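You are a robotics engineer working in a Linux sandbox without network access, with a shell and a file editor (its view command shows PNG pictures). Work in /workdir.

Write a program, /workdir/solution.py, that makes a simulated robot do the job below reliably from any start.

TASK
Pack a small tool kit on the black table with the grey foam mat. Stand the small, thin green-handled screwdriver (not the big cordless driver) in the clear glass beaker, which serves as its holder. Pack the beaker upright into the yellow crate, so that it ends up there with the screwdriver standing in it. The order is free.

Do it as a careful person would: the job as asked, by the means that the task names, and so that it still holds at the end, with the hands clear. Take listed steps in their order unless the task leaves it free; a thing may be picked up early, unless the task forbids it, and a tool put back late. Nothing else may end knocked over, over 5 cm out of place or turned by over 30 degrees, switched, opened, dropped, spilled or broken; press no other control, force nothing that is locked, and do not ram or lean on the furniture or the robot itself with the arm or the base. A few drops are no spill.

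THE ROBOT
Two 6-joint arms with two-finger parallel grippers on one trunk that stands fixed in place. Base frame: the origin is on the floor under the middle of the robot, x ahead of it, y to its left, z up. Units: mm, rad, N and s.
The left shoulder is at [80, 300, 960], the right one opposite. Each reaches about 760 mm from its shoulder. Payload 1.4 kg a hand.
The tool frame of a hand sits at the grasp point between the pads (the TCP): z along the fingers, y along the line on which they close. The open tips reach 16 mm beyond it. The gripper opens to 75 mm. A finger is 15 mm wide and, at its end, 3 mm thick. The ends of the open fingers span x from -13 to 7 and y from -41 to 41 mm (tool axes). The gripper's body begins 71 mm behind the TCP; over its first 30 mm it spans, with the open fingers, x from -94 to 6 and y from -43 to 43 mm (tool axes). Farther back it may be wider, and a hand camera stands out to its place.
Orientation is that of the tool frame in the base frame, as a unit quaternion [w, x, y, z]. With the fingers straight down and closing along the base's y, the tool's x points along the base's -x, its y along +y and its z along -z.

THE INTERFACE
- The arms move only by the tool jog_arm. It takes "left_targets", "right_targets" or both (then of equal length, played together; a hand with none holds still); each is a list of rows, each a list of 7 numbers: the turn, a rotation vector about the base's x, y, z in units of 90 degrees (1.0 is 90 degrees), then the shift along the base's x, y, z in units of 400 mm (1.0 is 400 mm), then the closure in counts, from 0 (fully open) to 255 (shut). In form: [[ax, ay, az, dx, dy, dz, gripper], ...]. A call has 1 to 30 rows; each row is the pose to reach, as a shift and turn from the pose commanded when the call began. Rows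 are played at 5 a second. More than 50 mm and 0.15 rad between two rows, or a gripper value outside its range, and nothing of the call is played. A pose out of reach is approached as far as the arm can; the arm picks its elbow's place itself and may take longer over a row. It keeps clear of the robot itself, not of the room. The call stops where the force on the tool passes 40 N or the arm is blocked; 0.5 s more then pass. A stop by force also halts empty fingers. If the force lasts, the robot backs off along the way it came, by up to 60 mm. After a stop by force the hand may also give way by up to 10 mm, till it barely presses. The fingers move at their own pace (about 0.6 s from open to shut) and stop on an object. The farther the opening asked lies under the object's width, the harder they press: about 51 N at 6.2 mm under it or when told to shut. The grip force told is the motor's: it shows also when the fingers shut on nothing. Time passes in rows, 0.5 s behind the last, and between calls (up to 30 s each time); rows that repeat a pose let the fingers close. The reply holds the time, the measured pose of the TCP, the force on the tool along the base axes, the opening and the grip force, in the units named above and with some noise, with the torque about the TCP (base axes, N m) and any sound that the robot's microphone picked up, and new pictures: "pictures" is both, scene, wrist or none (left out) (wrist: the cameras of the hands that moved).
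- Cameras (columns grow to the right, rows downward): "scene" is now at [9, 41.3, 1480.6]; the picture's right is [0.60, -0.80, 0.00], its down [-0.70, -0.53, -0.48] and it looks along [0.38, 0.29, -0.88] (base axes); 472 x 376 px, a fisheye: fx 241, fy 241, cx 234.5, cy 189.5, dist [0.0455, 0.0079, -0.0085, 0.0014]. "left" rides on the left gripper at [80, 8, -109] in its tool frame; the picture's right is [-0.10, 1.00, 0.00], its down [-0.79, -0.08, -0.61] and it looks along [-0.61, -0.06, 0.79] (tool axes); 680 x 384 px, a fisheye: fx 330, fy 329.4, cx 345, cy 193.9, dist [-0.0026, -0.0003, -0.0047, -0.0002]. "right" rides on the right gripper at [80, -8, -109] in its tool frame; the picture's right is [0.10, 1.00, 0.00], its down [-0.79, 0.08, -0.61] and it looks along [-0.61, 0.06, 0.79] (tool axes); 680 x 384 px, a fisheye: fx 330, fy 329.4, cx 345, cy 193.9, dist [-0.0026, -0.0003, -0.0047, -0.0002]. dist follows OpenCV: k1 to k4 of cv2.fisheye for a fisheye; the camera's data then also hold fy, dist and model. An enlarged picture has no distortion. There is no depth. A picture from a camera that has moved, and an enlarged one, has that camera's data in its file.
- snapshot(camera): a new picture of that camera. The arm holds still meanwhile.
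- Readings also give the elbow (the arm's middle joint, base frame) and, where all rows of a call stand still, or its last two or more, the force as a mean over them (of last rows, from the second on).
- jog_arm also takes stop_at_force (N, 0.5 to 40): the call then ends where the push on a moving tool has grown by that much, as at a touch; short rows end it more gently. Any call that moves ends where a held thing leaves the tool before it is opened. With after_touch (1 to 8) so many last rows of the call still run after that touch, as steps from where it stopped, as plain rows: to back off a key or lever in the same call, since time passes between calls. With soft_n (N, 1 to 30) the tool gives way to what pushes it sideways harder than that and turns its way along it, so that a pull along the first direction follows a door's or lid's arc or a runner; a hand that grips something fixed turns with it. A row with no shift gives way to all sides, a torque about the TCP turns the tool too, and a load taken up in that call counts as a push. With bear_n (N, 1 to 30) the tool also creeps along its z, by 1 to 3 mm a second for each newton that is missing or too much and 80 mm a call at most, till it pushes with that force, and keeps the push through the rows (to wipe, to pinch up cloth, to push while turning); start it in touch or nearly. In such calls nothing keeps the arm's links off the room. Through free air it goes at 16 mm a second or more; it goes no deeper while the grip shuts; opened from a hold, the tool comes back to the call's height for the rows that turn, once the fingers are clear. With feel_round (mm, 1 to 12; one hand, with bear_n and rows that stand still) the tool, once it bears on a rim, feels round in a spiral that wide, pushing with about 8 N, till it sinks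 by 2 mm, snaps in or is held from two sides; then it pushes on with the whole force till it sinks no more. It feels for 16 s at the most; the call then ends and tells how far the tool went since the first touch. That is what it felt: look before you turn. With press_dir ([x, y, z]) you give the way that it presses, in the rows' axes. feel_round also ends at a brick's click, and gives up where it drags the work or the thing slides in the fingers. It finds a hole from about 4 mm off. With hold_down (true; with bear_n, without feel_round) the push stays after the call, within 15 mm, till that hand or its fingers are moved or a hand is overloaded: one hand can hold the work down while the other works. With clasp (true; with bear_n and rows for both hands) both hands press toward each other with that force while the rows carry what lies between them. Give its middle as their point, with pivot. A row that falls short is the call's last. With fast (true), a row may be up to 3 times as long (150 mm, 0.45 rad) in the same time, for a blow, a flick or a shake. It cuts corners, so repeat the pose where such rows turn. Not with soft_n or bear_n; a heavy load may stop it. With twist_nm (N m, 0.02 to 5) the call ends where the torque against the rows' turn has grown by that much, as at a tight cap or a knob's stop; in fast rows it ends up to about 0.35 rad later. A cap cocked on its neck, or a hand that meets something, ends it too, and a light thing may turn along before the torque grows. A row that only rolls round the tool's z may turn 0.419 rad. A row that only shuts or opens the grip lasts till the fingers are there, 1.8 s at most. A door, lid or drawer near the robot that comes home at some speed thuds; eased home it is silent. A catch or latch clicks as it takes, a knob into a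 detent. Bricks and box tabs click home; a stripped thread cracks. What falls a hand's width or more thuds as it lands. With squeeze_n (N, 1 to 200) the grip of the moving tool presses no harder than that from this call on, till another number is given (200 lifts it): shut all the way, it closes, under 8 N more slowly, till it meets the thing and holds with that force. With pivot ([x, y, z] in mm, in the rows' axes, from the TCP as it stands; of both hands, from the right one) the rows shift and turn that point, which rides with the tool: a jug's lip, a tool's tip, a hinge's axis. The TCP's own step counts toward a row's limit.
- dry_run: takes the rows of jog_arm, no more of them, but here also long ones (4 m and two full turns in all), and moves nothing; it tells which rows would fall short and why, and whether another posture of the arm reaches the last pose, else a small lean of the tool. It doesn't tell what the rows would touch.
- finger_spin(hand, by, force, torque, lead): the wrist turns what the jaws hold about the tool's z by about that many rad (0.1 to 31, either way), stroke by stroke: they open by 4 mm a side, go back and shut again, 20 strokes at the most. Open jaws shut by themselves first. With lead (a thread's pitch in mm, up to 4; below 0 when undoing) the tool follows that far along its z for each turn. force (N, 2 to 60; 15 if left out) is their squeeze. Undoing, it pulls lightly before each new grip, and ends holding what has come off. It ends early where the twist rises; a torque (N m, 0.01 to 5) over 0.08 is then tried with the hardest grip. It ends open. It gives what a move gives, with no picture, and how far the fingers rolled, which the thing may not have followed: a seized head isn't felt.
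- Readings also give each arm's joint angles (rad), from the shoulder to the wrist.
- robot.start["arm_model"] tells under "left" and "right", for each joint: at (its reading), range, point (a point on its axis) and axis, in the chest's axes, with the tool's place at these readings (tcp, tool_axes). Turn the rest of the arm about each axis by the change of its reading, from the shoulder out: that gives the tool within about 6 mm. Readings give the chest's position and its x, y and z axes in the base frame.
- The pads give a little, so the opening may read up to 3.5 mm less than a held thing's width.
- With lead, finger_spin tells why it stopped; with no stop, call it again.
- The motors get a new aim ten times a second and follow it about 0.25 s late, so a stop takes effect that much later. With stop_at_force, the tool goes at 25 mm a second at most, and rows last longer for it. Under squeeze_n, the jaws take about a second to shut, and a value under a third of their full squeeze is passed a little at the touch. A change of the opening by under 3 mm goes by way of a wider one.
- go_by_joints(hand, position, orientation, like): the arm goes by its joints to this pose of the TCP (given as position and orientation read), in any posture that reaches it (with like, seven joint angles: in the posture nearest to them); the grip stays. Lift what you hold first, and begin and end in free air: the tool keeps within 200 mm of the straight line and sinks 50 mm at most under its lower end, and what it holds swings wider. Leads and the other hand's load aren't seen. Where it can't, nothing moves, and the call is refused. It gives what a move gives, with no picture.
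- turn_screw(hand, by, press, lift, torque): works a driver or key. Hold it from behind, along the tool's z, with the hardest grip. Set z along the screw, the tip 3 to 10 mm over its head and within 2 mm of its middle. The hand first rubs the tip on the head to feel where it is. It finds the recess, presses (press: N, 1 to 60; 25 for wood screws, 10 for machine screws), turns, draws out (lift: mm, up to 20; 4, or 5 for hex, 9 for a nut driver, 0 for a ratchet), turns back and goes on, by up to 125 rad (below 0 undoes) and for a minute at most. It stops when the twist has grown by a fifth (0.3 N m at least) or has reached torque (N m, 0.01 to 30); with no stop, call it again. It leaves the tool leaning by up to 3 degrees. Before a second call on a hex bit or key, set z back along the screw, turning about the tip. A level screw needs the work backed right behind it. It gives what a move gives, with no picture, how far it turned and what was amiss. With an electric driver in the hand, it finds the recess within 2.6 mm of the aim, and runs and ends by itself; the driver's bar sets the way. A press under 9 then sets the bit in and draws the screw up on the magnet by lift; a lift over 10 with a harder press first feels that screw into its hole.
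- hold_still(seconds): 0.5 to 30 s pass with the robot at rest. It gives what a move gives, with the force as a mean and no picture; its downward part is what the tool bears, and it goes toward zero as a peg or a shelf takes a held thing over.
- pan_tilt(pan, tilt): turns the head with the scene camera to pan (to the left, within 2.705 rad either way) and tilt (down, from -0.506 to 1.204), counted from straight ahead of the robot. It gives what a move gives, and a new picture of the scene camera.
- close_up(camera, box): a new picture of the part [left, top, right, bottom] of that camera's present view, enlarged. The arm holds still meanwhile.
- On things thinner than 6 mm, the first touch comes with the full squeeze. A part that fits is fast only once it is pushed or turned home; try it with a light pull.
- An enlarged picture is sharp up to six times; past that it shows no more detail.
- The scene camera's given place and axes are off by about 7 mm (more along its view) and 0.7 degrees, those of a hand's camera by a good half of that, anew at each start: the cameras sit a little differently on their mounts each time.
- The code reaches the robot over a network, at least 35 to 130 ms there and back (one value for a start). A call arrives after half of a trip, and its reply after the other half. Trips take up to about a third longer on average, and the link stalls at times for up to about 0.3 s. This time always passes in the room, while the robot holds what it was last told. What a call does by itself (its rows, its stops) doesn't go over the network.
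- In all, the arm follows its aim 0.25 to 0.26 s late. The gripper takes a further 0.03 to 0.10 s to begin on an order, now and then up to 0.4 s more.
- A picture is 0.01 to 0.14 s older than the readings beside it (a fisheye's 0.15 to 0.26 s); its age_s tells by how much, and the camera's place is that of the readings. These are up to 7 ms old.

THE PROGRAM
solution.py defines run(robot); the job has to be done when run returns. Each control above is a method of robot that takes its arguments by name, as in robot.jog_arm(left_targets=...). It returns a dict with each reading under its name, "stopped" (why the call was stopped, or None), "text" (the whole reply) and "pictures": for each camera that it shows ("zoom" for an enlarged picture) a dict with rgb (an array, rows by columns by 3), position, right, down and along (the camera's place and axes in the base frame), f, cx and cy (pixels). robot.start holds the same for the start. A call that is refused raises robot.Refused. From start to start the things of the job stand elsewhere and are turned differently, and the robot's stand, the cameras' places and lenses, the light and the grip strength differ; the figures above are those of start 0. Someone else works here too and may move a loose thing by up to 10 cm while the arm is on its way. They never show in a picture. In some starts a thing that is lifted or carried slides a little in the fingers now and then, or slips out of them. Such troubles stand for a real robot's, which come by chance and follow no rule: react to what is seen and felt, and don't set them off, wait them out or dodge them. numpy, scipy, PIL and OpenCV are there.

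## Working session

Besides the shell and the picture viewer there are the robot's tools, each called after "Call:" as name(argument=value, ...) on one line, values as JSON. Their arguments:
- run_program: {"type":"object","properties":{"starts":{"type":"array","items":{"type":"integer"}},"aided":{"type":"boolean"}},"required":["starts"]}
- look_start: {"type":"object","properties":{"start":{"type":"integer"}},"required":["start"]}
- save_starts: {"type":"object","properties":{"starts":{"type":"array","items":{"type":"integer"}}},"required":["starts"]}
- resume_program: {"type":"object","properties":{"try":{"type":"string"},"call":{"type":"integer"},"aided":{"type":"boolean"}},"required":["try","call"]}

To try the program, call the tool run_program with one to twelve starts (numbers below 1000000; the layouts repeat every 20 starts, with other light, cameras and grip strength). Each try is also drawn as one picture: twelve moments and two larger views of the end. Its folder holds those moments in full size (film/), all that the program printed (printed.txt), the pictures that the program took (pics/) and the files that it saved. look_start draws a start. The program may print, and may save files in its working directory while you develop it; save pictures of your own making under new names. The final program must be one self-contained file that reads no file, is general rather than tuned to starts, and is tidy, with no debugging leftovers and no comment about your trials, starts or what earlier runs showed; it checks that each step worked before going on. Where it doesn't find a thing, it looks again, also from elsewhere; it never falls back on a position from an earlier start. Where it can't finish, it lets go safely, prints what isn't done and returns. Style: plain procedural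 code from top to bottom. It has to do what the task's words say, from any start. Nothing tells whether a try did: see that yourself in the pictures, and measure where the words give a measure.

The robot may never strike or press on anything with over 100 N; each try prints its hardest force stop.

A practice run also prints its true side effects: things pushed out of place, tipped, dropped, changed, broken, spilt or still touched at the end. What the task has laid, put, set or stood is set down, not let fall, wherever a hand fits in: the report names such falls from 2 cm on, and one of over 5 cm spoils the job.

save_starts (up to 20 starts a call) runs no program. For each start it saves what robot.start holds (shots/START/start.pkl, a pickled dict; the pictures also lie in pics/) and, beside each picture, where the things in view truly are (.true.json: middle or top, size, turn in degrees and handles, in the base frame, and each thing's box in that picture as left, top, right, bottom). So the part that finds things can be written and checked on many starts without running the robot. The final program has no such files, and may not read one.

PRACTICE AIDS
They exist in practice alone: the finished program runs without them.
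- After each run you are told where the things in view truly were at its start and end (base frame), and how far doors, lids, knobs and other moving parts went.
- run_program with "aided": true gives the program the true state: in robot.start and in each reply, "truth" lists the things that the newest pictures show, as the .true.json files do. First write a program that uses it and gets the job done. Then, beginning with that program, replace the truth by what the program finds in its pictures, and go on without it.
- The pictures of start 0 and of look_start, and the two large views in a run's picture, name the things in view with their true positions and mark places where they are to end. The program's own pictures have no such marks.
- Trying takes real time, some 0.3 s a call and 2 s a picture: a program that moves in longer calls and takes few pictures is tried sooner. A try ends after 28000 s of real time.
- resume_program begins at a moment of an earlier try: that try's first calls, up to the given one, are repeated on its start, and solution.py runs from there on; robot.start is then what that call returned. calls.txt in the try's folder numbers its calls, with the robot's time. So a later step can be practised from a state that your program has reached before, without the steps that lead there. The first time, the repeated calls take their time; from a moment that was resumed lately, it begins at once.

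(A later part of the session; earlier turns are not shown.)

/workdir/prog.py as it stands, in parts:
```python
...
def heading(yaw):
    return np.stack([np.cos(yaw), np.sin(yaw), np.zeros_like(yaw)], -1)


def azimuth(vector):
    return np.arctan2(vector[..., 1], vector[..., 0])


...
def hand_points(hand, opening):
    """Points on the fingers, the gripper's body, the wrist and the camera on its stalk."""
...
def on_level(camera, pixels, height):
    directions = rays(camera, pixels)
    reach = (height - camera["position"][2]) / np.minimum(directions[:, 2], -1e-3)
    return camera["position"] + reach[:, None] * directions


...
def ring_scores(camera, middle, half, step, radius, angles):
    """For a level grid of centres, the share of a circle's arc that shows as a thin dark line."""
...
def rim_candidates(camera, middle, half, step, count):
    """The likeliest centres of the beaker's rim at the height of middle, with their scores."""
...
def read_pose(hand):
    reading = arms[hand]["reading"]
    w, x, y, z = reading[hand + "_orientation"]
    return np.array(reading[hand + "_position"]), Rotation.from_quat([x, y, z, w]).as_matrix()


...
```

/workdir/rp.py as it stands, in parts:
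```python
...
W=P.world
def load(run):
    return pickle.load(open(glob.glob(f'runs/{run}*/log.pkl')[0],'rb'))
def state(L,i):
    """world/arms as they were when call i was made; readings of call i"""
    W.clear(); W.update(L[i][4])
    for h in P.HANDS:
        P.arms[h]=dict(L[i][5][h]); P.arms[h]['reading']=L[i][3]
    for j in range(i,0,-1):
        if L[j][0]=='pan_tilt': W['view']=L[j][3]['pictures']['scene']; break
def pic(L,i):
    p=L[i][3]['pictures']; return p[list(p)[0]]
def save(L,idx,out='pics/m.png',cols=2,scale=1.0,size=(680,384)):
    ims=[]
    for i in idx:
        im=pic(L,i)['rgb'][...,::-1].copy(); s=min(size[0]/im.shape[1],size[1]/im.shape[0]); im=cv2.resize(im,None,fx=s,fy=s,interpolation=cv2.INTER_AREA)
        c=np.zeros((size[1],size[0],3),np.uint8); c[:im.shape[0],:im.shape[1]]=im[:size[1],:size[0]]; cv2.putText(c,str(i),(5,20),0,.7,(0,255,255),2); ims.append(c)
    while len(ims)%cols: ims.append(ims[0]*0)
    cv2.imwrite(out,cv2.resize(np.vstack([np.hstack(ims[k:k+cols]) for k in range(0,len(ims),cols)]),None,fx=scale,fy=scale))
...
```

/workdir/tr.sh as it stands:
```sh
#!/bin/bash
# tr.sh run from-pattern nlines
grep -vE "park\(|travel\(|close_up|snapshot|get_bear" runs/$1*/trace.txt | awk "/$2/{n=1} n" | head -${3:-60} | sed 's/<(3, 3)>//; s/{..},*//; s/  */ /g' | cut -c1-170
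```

Call:
run_program(starts=[1,4,9,13,18,7], aided=true)

```text
start 1: the program ran to its end; ended at 144 s after 105 calls; force stops 0; side effects: none; picture: runs/009_start1/film.png
truly, at the start (base frame, mm): trim screwdriver middle [661.0, 225.0, 894.0], turned 164.0 degrees; glass beaker middle [590.0, -50.0, 925.0], turned 180.0 degrees; yellow crate top [598.0, 87.0, 892.0], turned -9.0 degrees; red tag middle [504.0, -170.0, 881.0], its own corners [[546.0, -145.0, 880.0], [461.0, -145.0, 880.0], [461.0, -195.0, 880.0], [546.0, -195.0, 880.0]], 100% lying open; square sensor board middle [570.0, 290.0, 890.0], turned 180.0 degrees; video transmitter board middle [622.0, 281.0, 890.0], turned -100.0 degrees; cordless driver middle [589.0, -168.0, 908.0], turned 4.0 degrees; yellow crate middle [598.0, 87.0, 923.0], turned -9.0 degrees; medium heat sink middle [706.0, 275.0, 892.0], turned 165.0 degrees; driver chuck middle [650.0, -111.0, 908.0], turned to 0.0 degrees (shut 0.0, open 360.0); foam insert middle [634.0, 527.0, 910.0], turned -168.0 degrees; open foam box middle [206.0, 578.0, 926.0], turned -179.0 degrees; large motor middle [739.0, -208.0, 919.0], turned -150.0 degrees; tied wire coil middle [775.0, 323.0, 894.0], turned -100.0 degrees; hardware bag middle [772.0, 228.0, 897.0], turned -177.0 degrees; long camera bracket middle [738.0, 133.0, 901.0], turned -130.0 degrees
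truly, at the end (base frame, mm): trim screwdriver middle [608.0, 72.0, 944.0], turned 111.0 degrees; glass beaker middle [600.0, 82.0, 930.0], turned 177.0 degrees; open foam box middle [206.0, 578.0, 926.0], turned -179.0 degrees; open sleeve box middle [85.0, 557.0, 924.0], turned -148.0 degrees; red tag middle [504.0, -170.0, 881.0], its own corners [[546.0, -145.0, 880.0], [461.0, -145.0, 880.0], [461.0, -195.0, 880.0], [546.0, -195.0, 880.0]], 100% lying open; square sensor board middle [570.0, 290.0, 890.0], turned -180.0 degrees; cordless driver middle [589.0, -168.0, 908.0], turned 4.0 degrees; video transmitter board middle [622.0, 281.0, 890.0], turned -100.0 degrees; yellow crate middle [598.0, 87.0, 923.0], turned -9.0 degrees
truly, parts that move: driver chuck turns from 0 (shut) to 360 (open) degrees: 0 at the start, 0 to 0 on the way, 0 at the end; driver trigger slides from 0 (shut) to 6 (open) mm: -0 at the start, -0 to -0 on the way, -0 at the end

start 4: the program ran to its end; ended at 141 s after 113 calls; force stops 0; side effects: none; picture: runs/009_start4/film.png
truly, at the start (base frame, mm): trim screwdriver middle [661.0, 225.0, 894.0], turned 164.0 degrees; glass beaker middle [644.0, -43.0, 925.0], turned -8.0 degrees; yellow crate top [610.0, 110.0, 892.0], turned 180.0 degrees; red tag middle [504.0, -170.0, 881.0], its own corners [[546.0, -145.0, 880.0], [461.0, -145.0, 880.0], [461.0, -195.0, 880.0], [546.0, -195.0, 880.0]], 100% lying open; square sensor board middle [570.0, 290.0, 890.0], turned 180.0 degrees; video transmitter board middle [622.0, 281.0, 890.0], turned -100.0 degrees; cordless driver middle [589.0, -168.0, 908.0], turned 4.0 degrees; yellow crate middle [610.0, 110.0, 923.0], turned 180.0 degrees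; medium heat sink middle [706.0, 275.0, 892.0], turned 165.0 degrees; driver chuck middle [650.0, -111.0, 908.0], turned to 0.0 degrees (shut 0.0, open 360.0); foam insert middle [634.0, 527.0, 910.0], turned -168.0 degrees; open foam box middle [206.0, 578.0, 926.0], turned -179.0 degrees; large motor middle [739.0, -208.0, 919.0], turned -150.0 degrees; tied wire coil middle [775.0, 323.0, 894.0], turned -100.0 degrees; hardware bag middle [772.0, 228.0, 897.0], turned -177.0 degrees; long camera bracket middle [738.0, 133.0, 901.0], turned -130.0 degrees
truly, at the end (base frame, mm): trim screwdriver middle [613.0, 105.0, 938.0], turned 158.0 degrees; glass beaker middle [613.0, 107.0, 930.0], turned 9.0 degrees; open foam box middle [206.0, 578.0, 926.0], turned -179.0 degrees; open sleeve box middle [85.0, 557.0, 924.0], turned -148.0 degrees; red tag middle [504.0, -170.0, 881.0], its own corners [[546.0, -145.0, 880.0], [461.0, -145.0, 880.0], [461.0, -195.0, 880.0], [546.0, -195.0, 880.0]], 100% lying open; square sensor board middle [570.0, 290.0, 890.0], turned 180.0 degrees; cordless driver middle [589.0, -168.0, 908.0], turned 4.0 degrees; video transmitter board middle [622.0, 281.0, 890.0], turned -100.0 degrees; yellow crate middle [610.0, 110.0, 923.0], turned -180.0 degrees
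truly, parts that move: driver chuck turns from 0 (shut) to 360 (open) degrees: 0 at the start, 0 to 0 on the way, -0 at the end; driver trigger slides from 0 (shut) to 6 (open) mm: -0 at the start, -0 to -0 on the way, -0 at the end

start 9: the program ran to its end; ended at 140 s after 102 calls; force stops 0; side effects: none; picture: runs/009_start9/film.png
truly, at the start (base frame, mm): trim screwdriver middle [661.0, 275.0, 894.0], turned 164.0 degrees; glass beaker middle [614.0, 36.0, 925.0], turned 109.0 degrees; yellow crate top [610.0, 160.0, 892.0], turned 180.0 degrees; square sensor board middle [570.0, 340.0, 890.0], turned 180.0 degrees; red tag middle [504.0, -120.0, 881.0], its own corners [[546.0, -95.0, 880.0], [461.0, -95.0, 880.0], [461.0, -145.0, 880.0], [546.0, -145.0, 880.0]], 100% lying open; video transmitter board middle [622.0, 331.0, 890.0], turned -100.0 degrees; yellow crate middle [610.0, 160.0, 923.0], turned 180.0 degrees; cordless driver middle [589.0, -118.0, 908.0], turned 4.0 degrees; medium heat sink middle [706.0, 325.0, 892.0], turned 165.0 degrees; driver chuck middle [650.0, -61.0, 908.0], turned to 0.0 degrees (shut 0.0, open 360.0); long camera bracket middle [738.0, 183.0, 901.0], turned -130.0 degrees; foam insert middle [634.0, 577.0, 910.0], turned -168.0 degrees; long heat sink middle [696.0, 80.0, 892.0], turned -120.0 degrees; large motor middle [739.0, -158.0, 919.0], turned -150.0 degrees; hardware bag middle [772.0, 278.0, 897.0], turned -177.0 degrees; short heat sink middle [736.0, 139.0, 892.0], turned -170.0 degrees
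truly, at the end (base frame, mm): trim screwdriver middle [627.0, 151.0, 943.0], turned 153.0 degrees; glass beaker middle [616.0, 152.0, 930.0], turned -176.0 degrees; open foam box middle [206.0, 628.0, 926.0], turned -179.0 degrees; open sleeve box middle [85.0, 607.0, 924.0], turned -148.0 degrees; red tag middle [504.0, -120.0, 881.0], its own corners [[546.0, -95.0, 880.0], [461.0, -95.0, 880.0], [461.0, -145.0, 880.0], [546.0, -145.0, 880.0]], 100% lying open; square sensor board middle [570.0, 340.0, 890.0], turned 180.0 degrees; cordless driver middle [589.0, -118.0, 908.0], turned 4.0 degrees; video transmitter board middle [622.0, 331.0, 890.0], turned -100.0 degrees; yellow crate middle [610.0, 160.0, 923.0], turned 180.0 degrees; driver trigger middle [595.0, -101.0, 908.0], slid to -0.0 (shut 0.0, open 6.0)
truly, parts that move: driver chuck turns from 0 (shut) to 360 (open) degrees: 0 at the start, 0 to 0 on the way, -0 at the end; driver trigger slides from 0 (shut) to 6 (open) mm: -0 at the start, -0 to -0 on the way, -0 at the end

start 13: the program ran to its end; ended at 147 s after 99 calls; force stops 0; side effects: none; picture: runs/009_start13/film.png
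truly, at the start (base frame, mm): trim screwdriver middle [661.0, 275.0, 894.0], turned 164.0 degrees; glass beaker middle [632.0, 7.0, 925.0], turned 86.0 degrees; yellow crate top [591.0, 147.0, 892.0], turned -180.0 degrees; square sensor board middle [570.0, 340.0, 890.0], turned 180.0 degrees; red tag middle [504.0, -120.0, 881.0], its own corners [[546.0, -95.0, 880.0], [461.0, -95.0, 880.0], [461.0, -145.0, 880.0], [546.0, -145.0, 880.0]], 100% lying open; video transmitter board middle [622.0, 331.0, 890.0], turned -100.0 degrees; yellow crate middle [591.0, 147.0, 923.0], turned -180.0 degrees; cordless driver middle [589.0, -118.0, 908.0], turned 4.0 degrees; medium heat sink middle [706.0, 325.0, 892.0], turned 165.0 degrees; driver chuck middle [650.0, -61.0, 908.0], turned to 0.0 degrees (shut 0.0, open 360.0); long camera bracket middle [738.0, 183.0, 901.0], turned -130.0 degrees; foam insert middle [634.0, 577.0, 910.0], turned -168.0 degrees; large motor middle [739.0, -158.0, 919.0], turned -150.0 degrees; long heat sink middle [696.0, 80.0, 892.0], turned -120.0 degrees; hardware bag middle [772.0, 278.0, 897.0], turned -177.0 degrees; open foam box middle [206.0, 628.0, 926.0], turned -179.0 degrees
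truly, at the end (base frame, mm): trim screwdriver middle [518.0, 303.0, 886.0], turned -90.0 degrees; glass beaker middle [594.0, 141.0, 929.0], turned 84.0 degrees; square sensor board middle [570.0, 340.0, 890.0], turned 180.0 degrees; video transmitter board middle [622.0, 331.0, 890.0], turned -100.0 degrees; yellow crate middle [591.0, 147.0, 923.0], turned -180.0 degrees; medium heat sink middle [706.0, 325.0, 892.0], turned 165.0 degrees; hardware bag middle [772.0, 278.0, 897.0], turned -177.0 degrees; long camera bracket middle [738.0, 183.0, 901.0], turned -130.0 degrees; tied wire coil middle [775.0, 373.0, 894.0], turned -100.0 degrees; foam insert middle [634.0, 577.0, 910.0], turned -168.0 degrees; long heat sink middle [696.0, 80.0, 892.0], turned -120.0 degrees; short camera bracket middle [833.0, 340.0, 901.0], turned -140.0 degrees; tiny camera bracket middle [835.0, 382.0, 901.0], turned 180.0 degrees; grey foam mat middle [784.0, 131.0, 884.0], turned 180.0 degrees; tape roll middle [816.0, 168.0, 895.0], turned 180.0 degrees; red tag middle [504.0, -120.0, 881.0], its own corners [[546.0, -95.0, 880.0], [461.0, -95.0, 880.0], [461.0, -145.0, 880.0], [546.0, -145.0, 880.0]], 100% lying open
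truly, parts that move: driver chuck turns from 0 (shut) to 360 (open) degrees: 0 at the start, 0 to 0 on the way, 0 at the end; driver trigger slides from 0 (shut) to 6 (open) mm: -0 at the start, -0 to -0 on the way, -0 at the end
the fingers did not get the screwdriver
the fingers did not get the screwdriver
the fingers did not get the screwdriver
the fingers did not get the screwdriver

start 18: the program ran to its end; ended at 125 s after 98 calls; force stops 0; side effects: none; picture: runs/009_start18/film.png
truly, at the start (base frame, mm): trim screwdriver middle [343.0, 591.0, 894.0], turned -151.0 degrees; glass beaker middle [462.0, 354.0, 925.0], turned 145.0 degrees; square sensor board middle [234.0, 573.0, 890.0], turned -135.0 degrees; video transmitter board middle [277.0, 604.0, 890.0], turned -55.0 degrees; yellow crate middle [382.0, 470.0, 923.0], turned 33.0 degrees; foam insert middle [111.0, 785.0, 910.0], turned -123.0 degrees; tied wire coil middle [355.0, 741.0, 894.0], turned -55.0 degrees; hardware bag middle [420.0, 672.0, 897.0], turned -132.0 degrees; long camera bracket middle [463.0, 581.0, 901.0], turned -85.0 degrees; short camera bracket middle [419.0, 759.0, 901.0], turned -95.0 degrees; long heat sink middle [506.0, 478.0, 892.0], turned -75.0 degrees; tiny camera bracket middle [391.0, 790.0, 901.0], turned -135.0 degrees; power board middle [221.0, 891.0, 923.0], turned -115.0 degrees; grey foam mat middle [532.0, 576.0, 884.0], turned -135.0 degrees; open foam box middle [-228.0, 519.0, 926.0], turned -134.0 degrees; tape roll middle [529.0, 625.0, 895.0], turned -135.0 degrees
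truly, at the end (base frame, mm): trim screwdriver middle [388.0, 471.0, 939.0], turned -159.0 degrees; glass beaker middle [387.0, 470.0, 930.0], turned 170.0 degrees; yellow crate top [382.0, 470.0, 892.0], turned 33.0 degrees; square sensor board middle [234.0, 573.0, 890.0], turned -135.0 degrees; video transmitter board middle [277.0, 604.0, 890.0], turned -55.0 degrees; yellow crate middle [382.0, 470.0, 923.0], turned 33.0 degrees; medium heat sink middle [341.0, 658.0, 892.0], turned -150.0 degrees; foam insert middle [111.0, 785.0, 910.0], turned -123.0 degrees; open foam box middle [-228.0, 519.0, 926.0], turned -134.0 degrees; tied wire coil middle [355.0, 741.0, 894.0], turned -55.0 degrees; hardware bag middle [420.0, 672.0, 897.0], turned -132.0 degrees; long camera bracket middle [463.0, 581.0, 901.0], turned -85.0 degrees; short heat sink middle [493.0, 547.0, 892.0], turned -125.0 degrees; long heat sink middle [506.0, 478.0, 892.0], turned -75.0 degrees; open sleeve box middle [-298.0, 419.0, 924.0], turned -103.0 degrees; short camera bracket middle [419.0, 759.0, 901.0], turned -95.0 degrees
truly, parts that move: driver chuck turns from 0 (shut) to 360 (open) degrees: 0 at the start, 0 to 0 on the way, -0 at the end; driver trigger slides from 0 (shut) to 6 (open) mm: -0 at the start, -0 to -0 on the way, -0 at the end

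start 7: the program ran to its end; ended at 140 s after 104 calls; force stops 0; side effects: none; picture: runs/009_start7/film.png
truly, at the start (base frame, mm): trim screwdriver middle [661.0, 225.0, 894.0], turned 164.0 degrees; glass beaker middle [600.0, -21.0, 925.0], turned -58.0 degrees; yellow crate top [610.0, 110.0, 892.0], turned 180.0 degrees; red tag middle [504.0, -170.0, 881.0], its own corners [[546.0, -145.0, 880.0], [461.0, -145.0, 880.0], [461.0, -195.0, 880.0], [546.0, -195.0, 880.0]], 100% lying open; square sensor board middle [570.0, 290.0, 890.0], turned 180.0 degrees; video transmitter board middle [622.0, 281.0, 890.0], turned -100.0 degrees; cordless driver middle [589.0, -168.0, 908.0], turned 4.0 degrees; yellow crate middle [610.0, 110.0, 923.0], turned 180.0 degrees; medium heat sink middle [706.0, 275.0, 892.0], turned 165.0 degrees; driver chuck middle [650.0, -111.0, 908.0], turned to 0.0 degrees (shut 0.0, open 360.0); foam insert middle [634.0, 527.0, 910.0], turned -168.0 degrees; open foam box middle [206.0, 578.0, 926.0], turned -179.0 degrees; large motor middle [739.0, -208.0, 919.0], turned -150.0 degrees; tied wire coil middle [775.0, 323.0, 894.0], turned -100.0 degrees; hardware bag middle [772.0, 228.0, 897.0], turned -177.0 degrees; long camera bracket middle [738.0, 133.0, 901.0], turned -130.0 degrees
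truly, at the end (base frame, mm): trim screwdriver middle [626.0, 97.0, 943.0], turned 150.0 degrees; glass beaker middle [616.0, 103.0, 930.0], turned -7.0 degrees; open foam box middle [206.0, 578.0, 926.0], turned -179.0 degrees; open sleeve box middle [85.0, 557.0, 924.0], turned -148.0 degrees; red tag middle [504.0, -170.0, 881.0], its own corners [[546.0, -145.0, 880.0], [461.0, -145.0, 880.0], [461.0, -195.0, 880.0], [546.0, -195.0, 880.0]], 100% lying open; square sensor board middle [570.0, 290.0, 890.0], turned -180.0 degrees; cordless driver middle [589.0, -168.0, 908.0], turned 4.0 degrees; video transmitter board middle [622.0, 281.0, 890.0], turned -100.0 degrees; yellow crate middle [610.0, 110.0, 923.0], turned -180.0 degrees
truly, parts that move: driver chuck turns from 0 (shut) to 360 (open) degrees: 0 at the start, 0 to 0 on the way, 0 at the end; driver trigger slides from 0 (shut) to 6 (open) mm: -0 at the start, -0 to -0 on the way, -0 at the end
```

```bash
cd /workdir && grep -hE "touch_down|plan_driver|plan_beaker|stopped|sound|thud|heard" runs/009_start{1,4,9,18,7}/trace.txt | sed 's/<(3, 3)>//; s/  */ /g' | awk '/touch_down/{printf "%s ",$NF; next} {print}' | cut -c1-190; echo; ./tr.sh 009_start13 "let_go" 26; python3 - <<'E'
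from rp import *
L=load('009_start13'); idx=[i for i,e in enumerate(L) if e[0]=='snapshot' and e[1][-1]=='take_driver']; print(idx); save(L,[idx[4]-4,idx[4]])
E
```

```text
 9.5 plan_beaker() => (left,-0.07,1.01)
 19.7 plan_beaker() => (left,-0.07,0.98)
-1.84  56.9 plan_driver() => (left,(1.00,0.68,0.21,10.00),([500.3,188.6,883.8],[0.31,0.95,0.],0.10)) [2.2s]
4.43 3.05  102.5 plan_driver() => (left,(1.00,-0.63,0.10,24.00),None)
-0.63  9.7 plan_beaker() => (left,-0.44,1.08)
 20.6 plan_beaker() => (left,-0.35,1.12)
-0.77  57.2 plan_driver() => (left,(1.00,0.73,-0.10,-6.00),([502.9,218.,886.],[0.21,0.98,0.],0.10)) [2.8s]
2.73 2.25  99.2 plan_driver() => (left,(1.00,-0.52,0.10,24.00),None)
2.07  127.5 #99 jog l n=10 d=[10.7,-0.9,-56.9] -> [601.6,111.3,1039.6] F=[-0.7, -0.7, -0.3] w=13.0 g=23.2 stopped in row 4 (left hand): the force on the tool changed by as much as was asked;
 9.5 plan_beaker() => (left,0.35,1.12)
 19.1 plan_beaker() => (left,-1.31,1.08)
0.85  57.9 plan_driver() => (left,(1.00,0.68,-0.21,-6.00),([513.5,285.2,874.2],[-0.,-1.,0.],0.00)) [3.5s]
3.11 2.51  100.2 plan_driver() => (left,(1.00,-0.63,-0.10,24.00),None)
4.70  127.6 #89 jog l n=10 d=[11.9,-7.1,-61.6] -> [624.6,153.1,1011.6] F=[3.3, -1.1, 0.7] w=12.9 g=24.7 stopped in row 8 (left hand): the force on the tool changed by as much as was asked; t
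 8.5 plan_beaker() => (left,0.12,0.42)
 17.8 plan_beaker() => (left,0.12,0.42)
0.02  49.7 plan_driver() => (left,(1.00,0.00,-0.10,10.00),([247.9,461.1,889.9],[-0.5,0.87,0.],0.00)) [4.3s]
4.55 2.68  89.6 plan_driver() => (left,(1.00,-0.63,0.10,24.00),None)
3.32  9.6 plan_beaker() => (left,-0.89,0.91)
 19.5 plan_beaker() => (left,-0.89,0.94)
-0.91  56.3 plan_driver() => (left,(1.00,0.73,-0.21,2.00),([493.6,214.9,880.6],[0.31,0.95,0.],0.21)) [2.7s]
5.13 3.52  99.2 plan_driver() => (left,(1.00,-0.52,0.10,24.00),None)
0.42 

 91.7 let_go(,left) => None
 93.5 #66 jog l n=3 d=[0.,0.,0.] -> [501.2,313.6,881.4] F=[-1.0, 0.9, -0.6] w=26.7 g=0.0 
 95.4 #67 jog l n=6 d=[-0.9,0.2,45.] -> [499.3,313.7,913.5] F=[0.1, 1.3, -2.5] w=26.7 g=0.1 
 95.4 survey() => stand_driver
 101.2 #68 jog l n=26 d=[-296.3,-9.5,66.2] -> [205.6,301.5,993.] F=[2.0, -2.3, 1.2] w=26.7 g=0.1 
 101.2 refind_crate() => True [580.5 149.2 872.5] -0.1
 101.2 map_table() => None edge [532.5 149.3 872.5] yaw -0 strip 90.0 sides [-347.8 417. ]
 101.2 find_beaker() => [584.5,142.7,876.5]
 101.2 rim_candidates([580.5,149.2,951.5],42,0.50,1) => (([584.5,142.7,951.5],0.81))
 101.2 driver_stands_in_beaker() => False
 101.2 find_driver(,) => ([507.8,310.3,871.],[-0.04,-1.,-0.])
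 101.2 lying_driver([508.2,311.,871.],25) => ([507.8,310.3,871.],[-0.04,-1.,-0.])
 101.2 stand_driver() => the fingers did not get the screwdriver
 101.2 plan_driver() => (left,(1.00,-0.63,-0.21,24.00),None)
 101.2 take_driver(,left,(1.00,-0.63,-0.21,24.00)) => None
 104.9 #74 jog l n=3 d=[0.,0.,0.] -> [205.6,301.6,992.8] F=[1.3, -0.6, 1.9] w=26.7 g=0.1 
 109.4 #75 jog l n=23 d=[300.8,36.2,-66.7] -> [492.9,314.4,1010.2] F=[-1.1, -1.4, -0.5] w=26.7 g=0.1 stopped in row 19 (left hand): the arm was blocked (forearm on someth
 109.4 survey() => stand_driver
 113.8 #76 jog l n=19 d=[-288.3,-9.8,-29.7] -> [206.2,304.9,984.5] F=[2.2, 0.1, 2.3] w=26.7 g=0.1 ['stops so far: 1']
 113.8 refind_crate() => True [580.6 149.2 872.5] -0.1
 113.8 map_table() => None edge [532.6 149.2 872.5] yaw -0 strip 90.0 sides [-347.8 417. ]
 113.8 find_beaker() => [585.1,142.7,876.5]
 113.8 rim_candidates([580.6,149.2,951.5],42,0.50,1) => (([585.1,142.7,951.5],0.81))
 113.8 driver_stands_in_beaker() => False
 113.8 find_driver(,) => ([507.9,310.5,871.],[-0.05,-1.,-0.])
 113.8 lying_driver([508.5,310.3,871.],25) => ([507.9,310.5,871.],[-0.05,-1.,-0.])
[49, 54, 56, 58]Traceback (most recent call last):
  File "<stdin>", line 2, in <module>
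IndexError: list index out of range
```

View /workdir/pics/m.png

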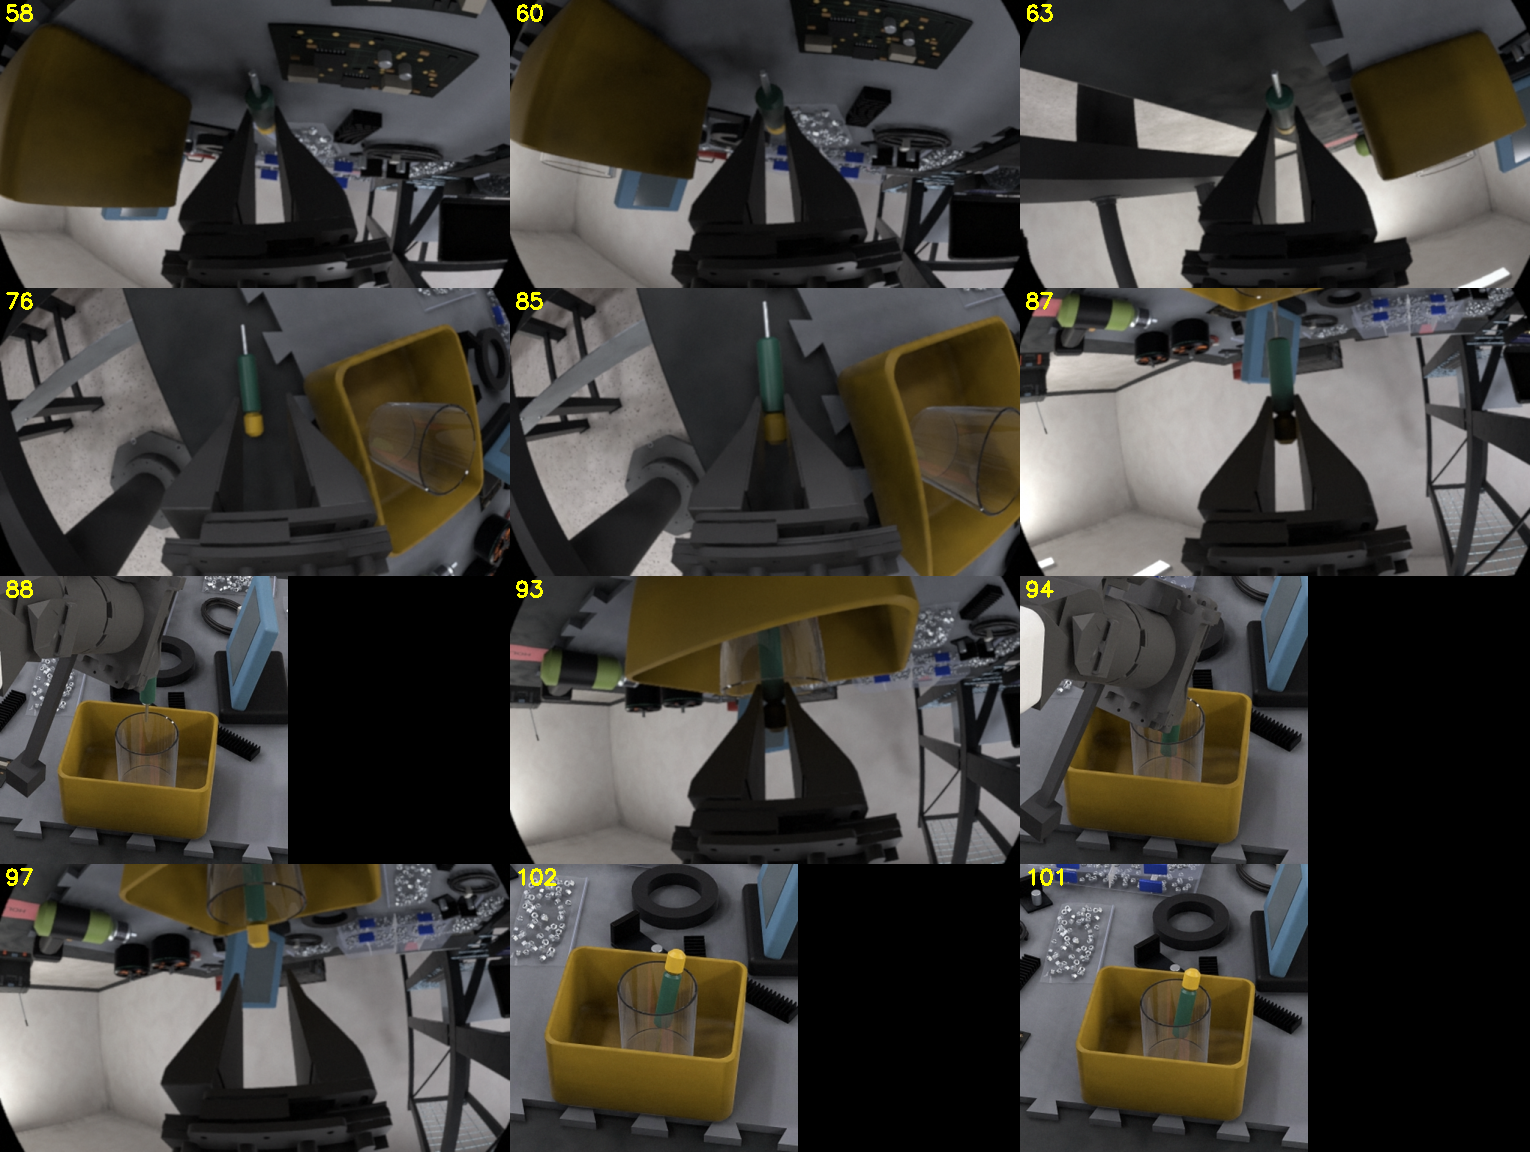

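```bash
cd /workdir && python3 - <<'E'
from rp import *
L=load('009_start13'); r=L[75][3]; print(r['stopped']); print(r['left_elbow'],r['left_position'],r['left_joint angles'])
import kin
print([k for k in dir(kin) if not k.startswith('_')])
for i,e in enumerate(L):
    if e[0]=='jog_arm' and e[3]['stopped']: print(i,e[3]['left_elbow'],e[3]['left_position'],e[3]['left_joint angles'],e[3]['left_contact_force'])
E
ls runs/009_start13/film; grep -h map_table runs/009*/trace.txt | sed 's/.*edge//' | awk 'NR%2'; grep -E "^ *7[4-6]" runs/009_start13/calls.txt | cut -c1-200
```

```text
stopped in row 19 (left hand): the arm was blocked (forearm on something outside); the commanded pose is now the measured one
[233.0, 357.0, 1168.2] [504.5, 309.2, 1025.8] [-0.316, 0.663, 0.0, 0.972, 1.415, 0.935, 1.04]
['Arm', 'DOWN', 'Rot', 'np', 'pickle', 'pose', 'rot']
75 [233.0, 357.0, 1168.2] [504.5, 309.2, 1025.8] [-0.316, 0.663, 0.0, 0.972, 1.415, 0.935, 1.04] [-1.1, -1.4, -0.5]
83 [222.1, 354.1, 1175.9] [504.9, 323.2, 1018.7] [-0.319, 0.609, 0.0, 1.04, 1.337, 1.037, 1.068] [0.1, -1.5, 0.5]
91 [221.9, 353.9, 1176.9] [505.6, 324.3, 1018.8] [-0.319, 0.609, 0.0, 1.037, 1.333, 1.045, 1.063] [1.1, 1.0, 0.0]
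99 [247.0, 359.1, 1157.1] [519.1, 319.3, 980.8] [-0.305, 0.731, 0.0, 0.997, 1.333, 1.026, 1.103] [-0.7, -0.4, -1.8]
00_0s.png
01_8s.png
02_16s.png
03_28s.png
04_42s.png
05_55s.png
06_68s.png
07_85s.png
08_101s.png
09_118s.png
10_134s.png
11_147s.png
 [536.6  85.6 885.3] yaw -0 strip 86.0 sides [-335.7  327.8]
 [540.6  85.1 885.3] yaw 0 strip 94.0 sides [-336.4  326.8]
 [532.5 149.3 872.5] yaw -0 strip 90.0 sides [-347.8  417. ]
 [532.5 149.3 872.5] yaw -0 strip 90.0 sides [-347.8  417. ]
 [532.6 149.2 872.5] yaw -0 strip 90.0 sides [-347.8  417. ]
 [346.  422.1 891.4] yaw 45 strip 86.0 sides [-365.   215.5]
 [346.8 421.4 891.4] yaw 46 strip 90.0 sides [-366.1  211.9]
 [542.8 112.3 887.5] yaw 0 strip 90.0 sides [-360.5  306. ]
 [542.9 112.3 887.5] yaw 0 strip 90.0 sides [-360.5  306. ]
 [534.4 111.6 882.1] yaw -0 strip 86.0 sides [-360.  303.]
 [534.4 111.  882.1] yaw 0 strip 90.0 sides [-360.8  302.6]
 [555.  156.7 875.7] yaw 1 strip 90.0 sides [-361.   367.1]
 [555.  156.7 875.7] yaw 1 strip 90.0 sides [-361.2  417.5]
74 104.9 s jog_arm
75 109.4 s jog_arm
76 113.8 s jog_arm
```

View /workdir/runs/009_start13/film.png

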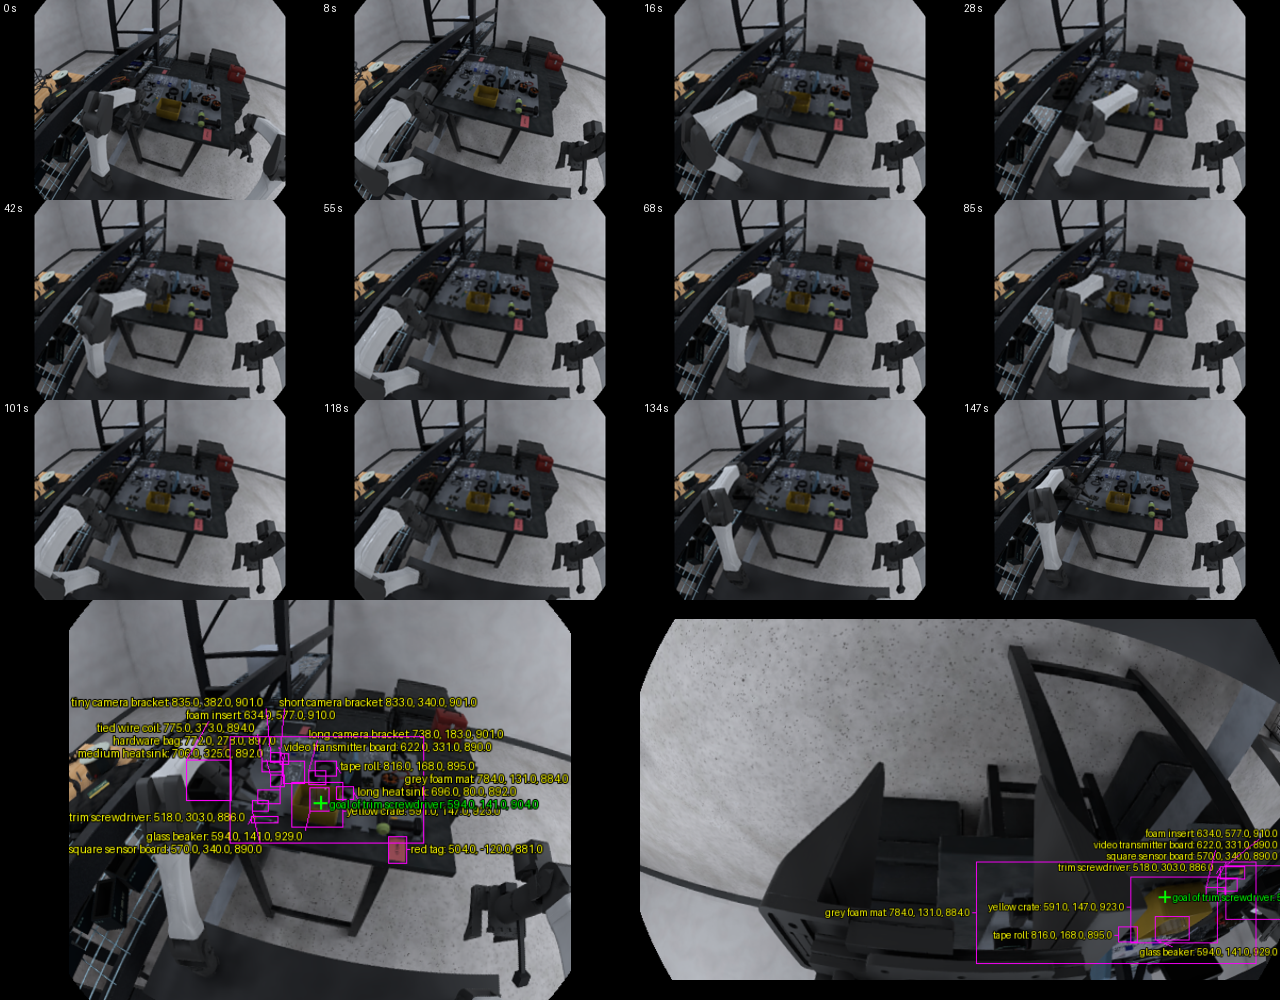

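```bash
cd /workdir && python3 - <<'E'
from rp import *
L=load('009_start13'); print([ (t['centre'],t['size']) for e in L for t in (e[3].get('truth') or []) if t['name']=='grey foam mat'][:1])
for i in (75,83,91,99):
    state(L,i); p,R=P.read_pose('left'); print(p+R@[-44,0,-169], (P.hand_points('left',27)@R.T+p)[:,1].max())
ims=[]
for s in (4,9,13,1):
    L=load(f'009_start{s}/'); i=[i for i,e in enumerate(L) if e[0]=='close_up' and e[1][-1:]==['find_beaker']][2]; ims.append(cv2.resize(pic(L,i)['rgb'][...,::-1],(380,380)))
cv2.imwrite('pics/m.png',np.hstack(ims))
E
grep -h rim_cand runs/009*/trace.txt | grep -E ",14,|,8," | sed 's/.*,\(14\|8\),0.50.*,\([0-9.]*\)))/\1:\2/' | tr '\n' ' '
```

```text
[([784.0, 131.0, 884.0], [472.0, 672.0, 8.0])]
[ 475.   437.4 1140.7] 491.56492976275683
[ 468.9  436.8 1146.3] 490.46767091541136
[ 469.2  436.4 1147.6] 489.9046299372721
[ 491.7  437.7 1106.2] 491.7663301381128
14:0.98 8:0.39 14:0.65 8:0.44 14:0.96 8:0.96 14:0.52 14:0.49 14:0.51 14:0.51 14:0.49 14:0.39 14:0.46 14:0.22 14:0.16 8:0.49 14:0.82 8:0.50 14:0.76 8:0.47 Traceback (most recent call last):
  File "<stdin>", line 7, in <module>
  File "/workdir/rp.py", line 7, in load
    return pickle.load(open(glob.glob(f'runs/{run}*/log.pkl')[0],'rb'))
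                            ~~~~~~~~~~~~~~~~~~~~~~~~~~~~~~~~~^^^
IndexError: list index out of range
```

View /workdir/pics/m.png

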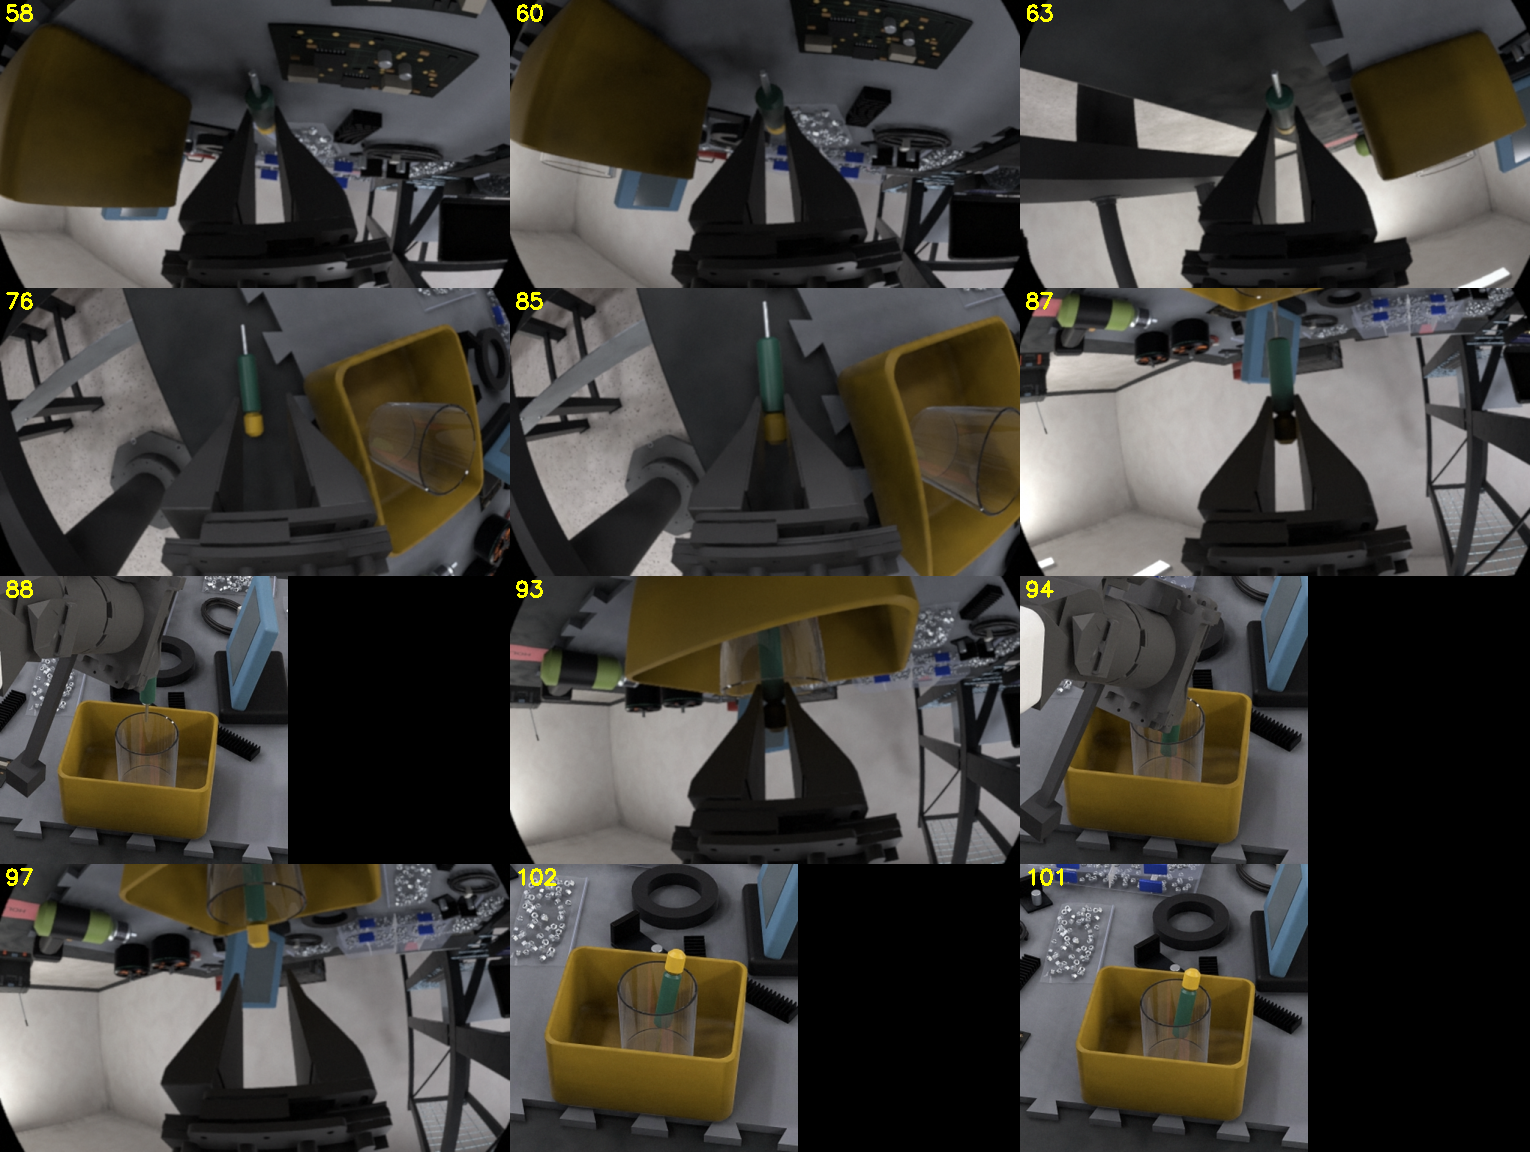

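```bash
cd /workdir && sed -i "s#glob.glob(f'runs/{run}\*/log.pkl')\[0\]#sorted(glob.glob(f'runs/{run}*/log.pkl'),key=len)[0]#" rp.py && grep -E "rim_cand" runs/009_start4/trace.txt | grep ",14," | sed 's/.*=> //' | tr '\n' ' ' && rm pics/m.png && python3 - <<'E'
from rp import *
ims=[]
for s,ks in ((4,(2,3)),(9,(2,)),(13,(2,))):
    L=load(f'009_start{s}'); I=[i for i,e in enumerate(L) if e[0]=='close_up' and e[1][-1:]==['find_beaker']]
    for k in ks: ims.append(cv2.resize(pic(L,I[k])['rgb'][...,::-1],(380,380)))
cv2.imwrite('pics/m.png',np.hstack(ims)); print(pic(L,I[2])['rgb'].shape)
E
```

```text
(([644.8,-40.1,962.5],0.52)) (([719.3,107.9,962.5],0.49)) (([724.3,-119.6,962.5],0.51)) (([644.9,-40.1,962.5],0.51)) (([719.4,107.4,962.5],0.49)) (([700.9,-192.1,962.5],0.39)) (([719.1,107.4,962.5],0.46)) (([831.6,338.9,962.5],0.22)) (([545.1,239.9,954.5],0.16)) (472, 472, 3)
```

View /workdir/pics/m.png

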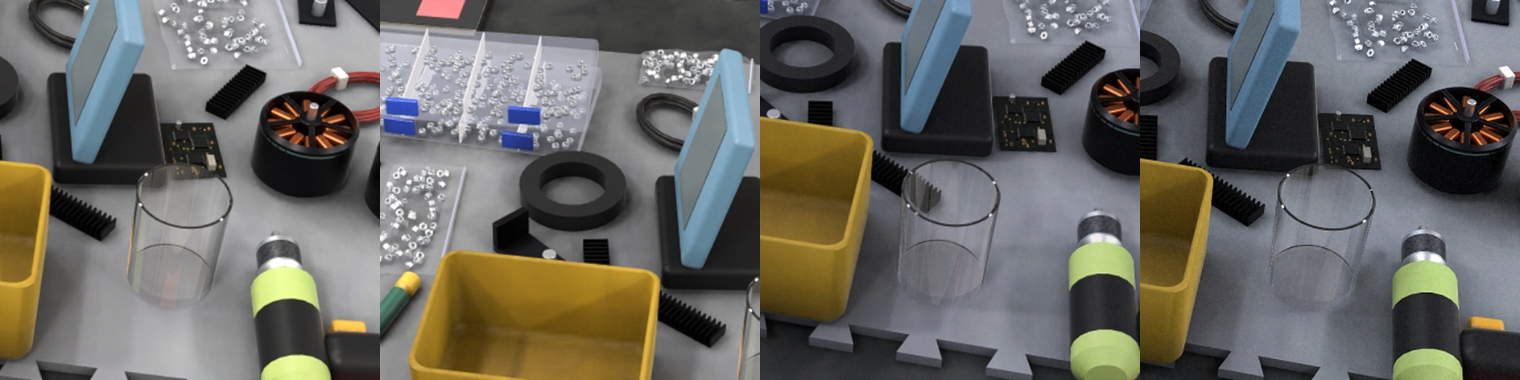

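```bash
cd /workdir && cat > o6.py <<'E'
from rp import *
np.set_printoptions(precision=2)
def lb(camera, blur):
    g=cv2.GaussianBlur(camera["rgb"].astype(np.float32).mean(2), (0, 0), blur); return np.log(g + K*np.percentile(g,75)+ (12 if K==0 else 0))
for K in (0,0.4):
  P.log_brightness=lb; print('K',K)
  for run in ('009_start4','009_start9','009_start13','009_start1','009_start18','009_start7'):
    L=load(run); I=[i for i,e in enumerate(L) if e[0]=='close_up' and e[1][-1:]==['find_beaker'] and i<30]
    s=''
    for i in I[2:]:
        cam=pic(L,i); state(L,i)
        if cam['f']<1200: continue
        mid=P.on_level(cam,[236,236],W['mat']+75)[0]; c,sc=P.rim_candidates(cam,mid,14,.5,1)[0]
        az=P.azimuth(c-cam['position']); best=[]
        for z,r in ((3,27),(5,27),(3,29),(1,29)):
            f=c+(z-75)*P.UP; cs,ss=P.ring_scores(cam,f,3,.5,r,az+np.linspace(-1.2,1.2,30)); k=np.unravel_index(ss.argmax(),ss.shape); best.append((round(float(ss.max()),2),float(round((cs[k]-f)@P.heading(az),1))))
        s+=f"\n     {c[:2].round()} {sc:.2f} {best}"
    print(run,'\n'.join(s.split('\n')[:4]))
E
python3 o6.py
```

```text
K 0
009_start4 
     [645. -40.] 0.51 [(0.8, 2.0), (0.79, 0.0), (0.79, -1.0), (0.77, 1.5)]
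     [719. 107.] 0.47 [(0.1, -0.9), (0.1, -0.7), (0.07, 0.2), (0.07, 2.1)]
     [ 724. -120.] 0.51 [(-0.07, 2.5), (-0.04, -0.4), (-0.05, 0.4), (-0.06, 2.5)]
009_start9 
     [629.  34.] 0.75 [(0.82, 2.0), (0.82, -0.0), (0.72, -1.0), (0.73, 1.0)]
009_start13 
     [621.   8.] 0.64 [(0.9, -0.0), (0.9, -2.0), (0.75, -3.0), (0.8, -1.5)]
009_start1 
     [584. -51.] 0.98 [(0.81, 2.0), (0.79, 0.0), (0.7, -1.0), (0.72, 1.0)]
009_start18 
     [469. 351.] 0.97 [(0.77, 1.9), (0.76, -0.4), (0.65, -1.0), (0.64, 0.8)]
009_start7 
     [594. -19.] 0.82 [(0.82, 1.1), (0.81, -0.9), (0.75, -2.4), (0.75, -0.4)]
K 0.4
009_start4 
     [645. -40.] 0.50 [(0.78, 2.0), (0.77, 0.0), (0.74, -0.5), (0.75, 1.5)]
     [719. 107.] 0.26 [(0.06, -0.9), (0.11, -0.8), (0.06, 1.6), (0.07, 0.8)]
     [ 724. -120.] 0.44 [(-0.05, 3.0), (-0.04, -0.4), (-0.04, 0.8), (-0.05, 2.9)]
009_start9 
     [629.  34.] 0.72 [(0.81, 1.5), (0.81, -0.5), (0.72, -1.0), (0.72, 1.0)]
009_start13 
     [621.   8.] 0.64 [(0.86, -0.0), (0.87, -2.0), (0.73, -3.0), (0.78, -1.5)]
009_start1 
     [584. -51.] 0.98 [(0.79, 2.0), (0.78, 0.0), (0.68, -1.0), (0.7, 1.0)]
009_start18 
     [469. 351.] 0.97 [(0.76, 1.4), (0.76, -0.4), (0.62, -1.0), (0.61, 0.8)]
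009_start7 
     [594. -19.] 0.81 [(0.82, 1.1), (0.81, -0.9), (0.73, -1.9), (0.74, -0.4)]
```

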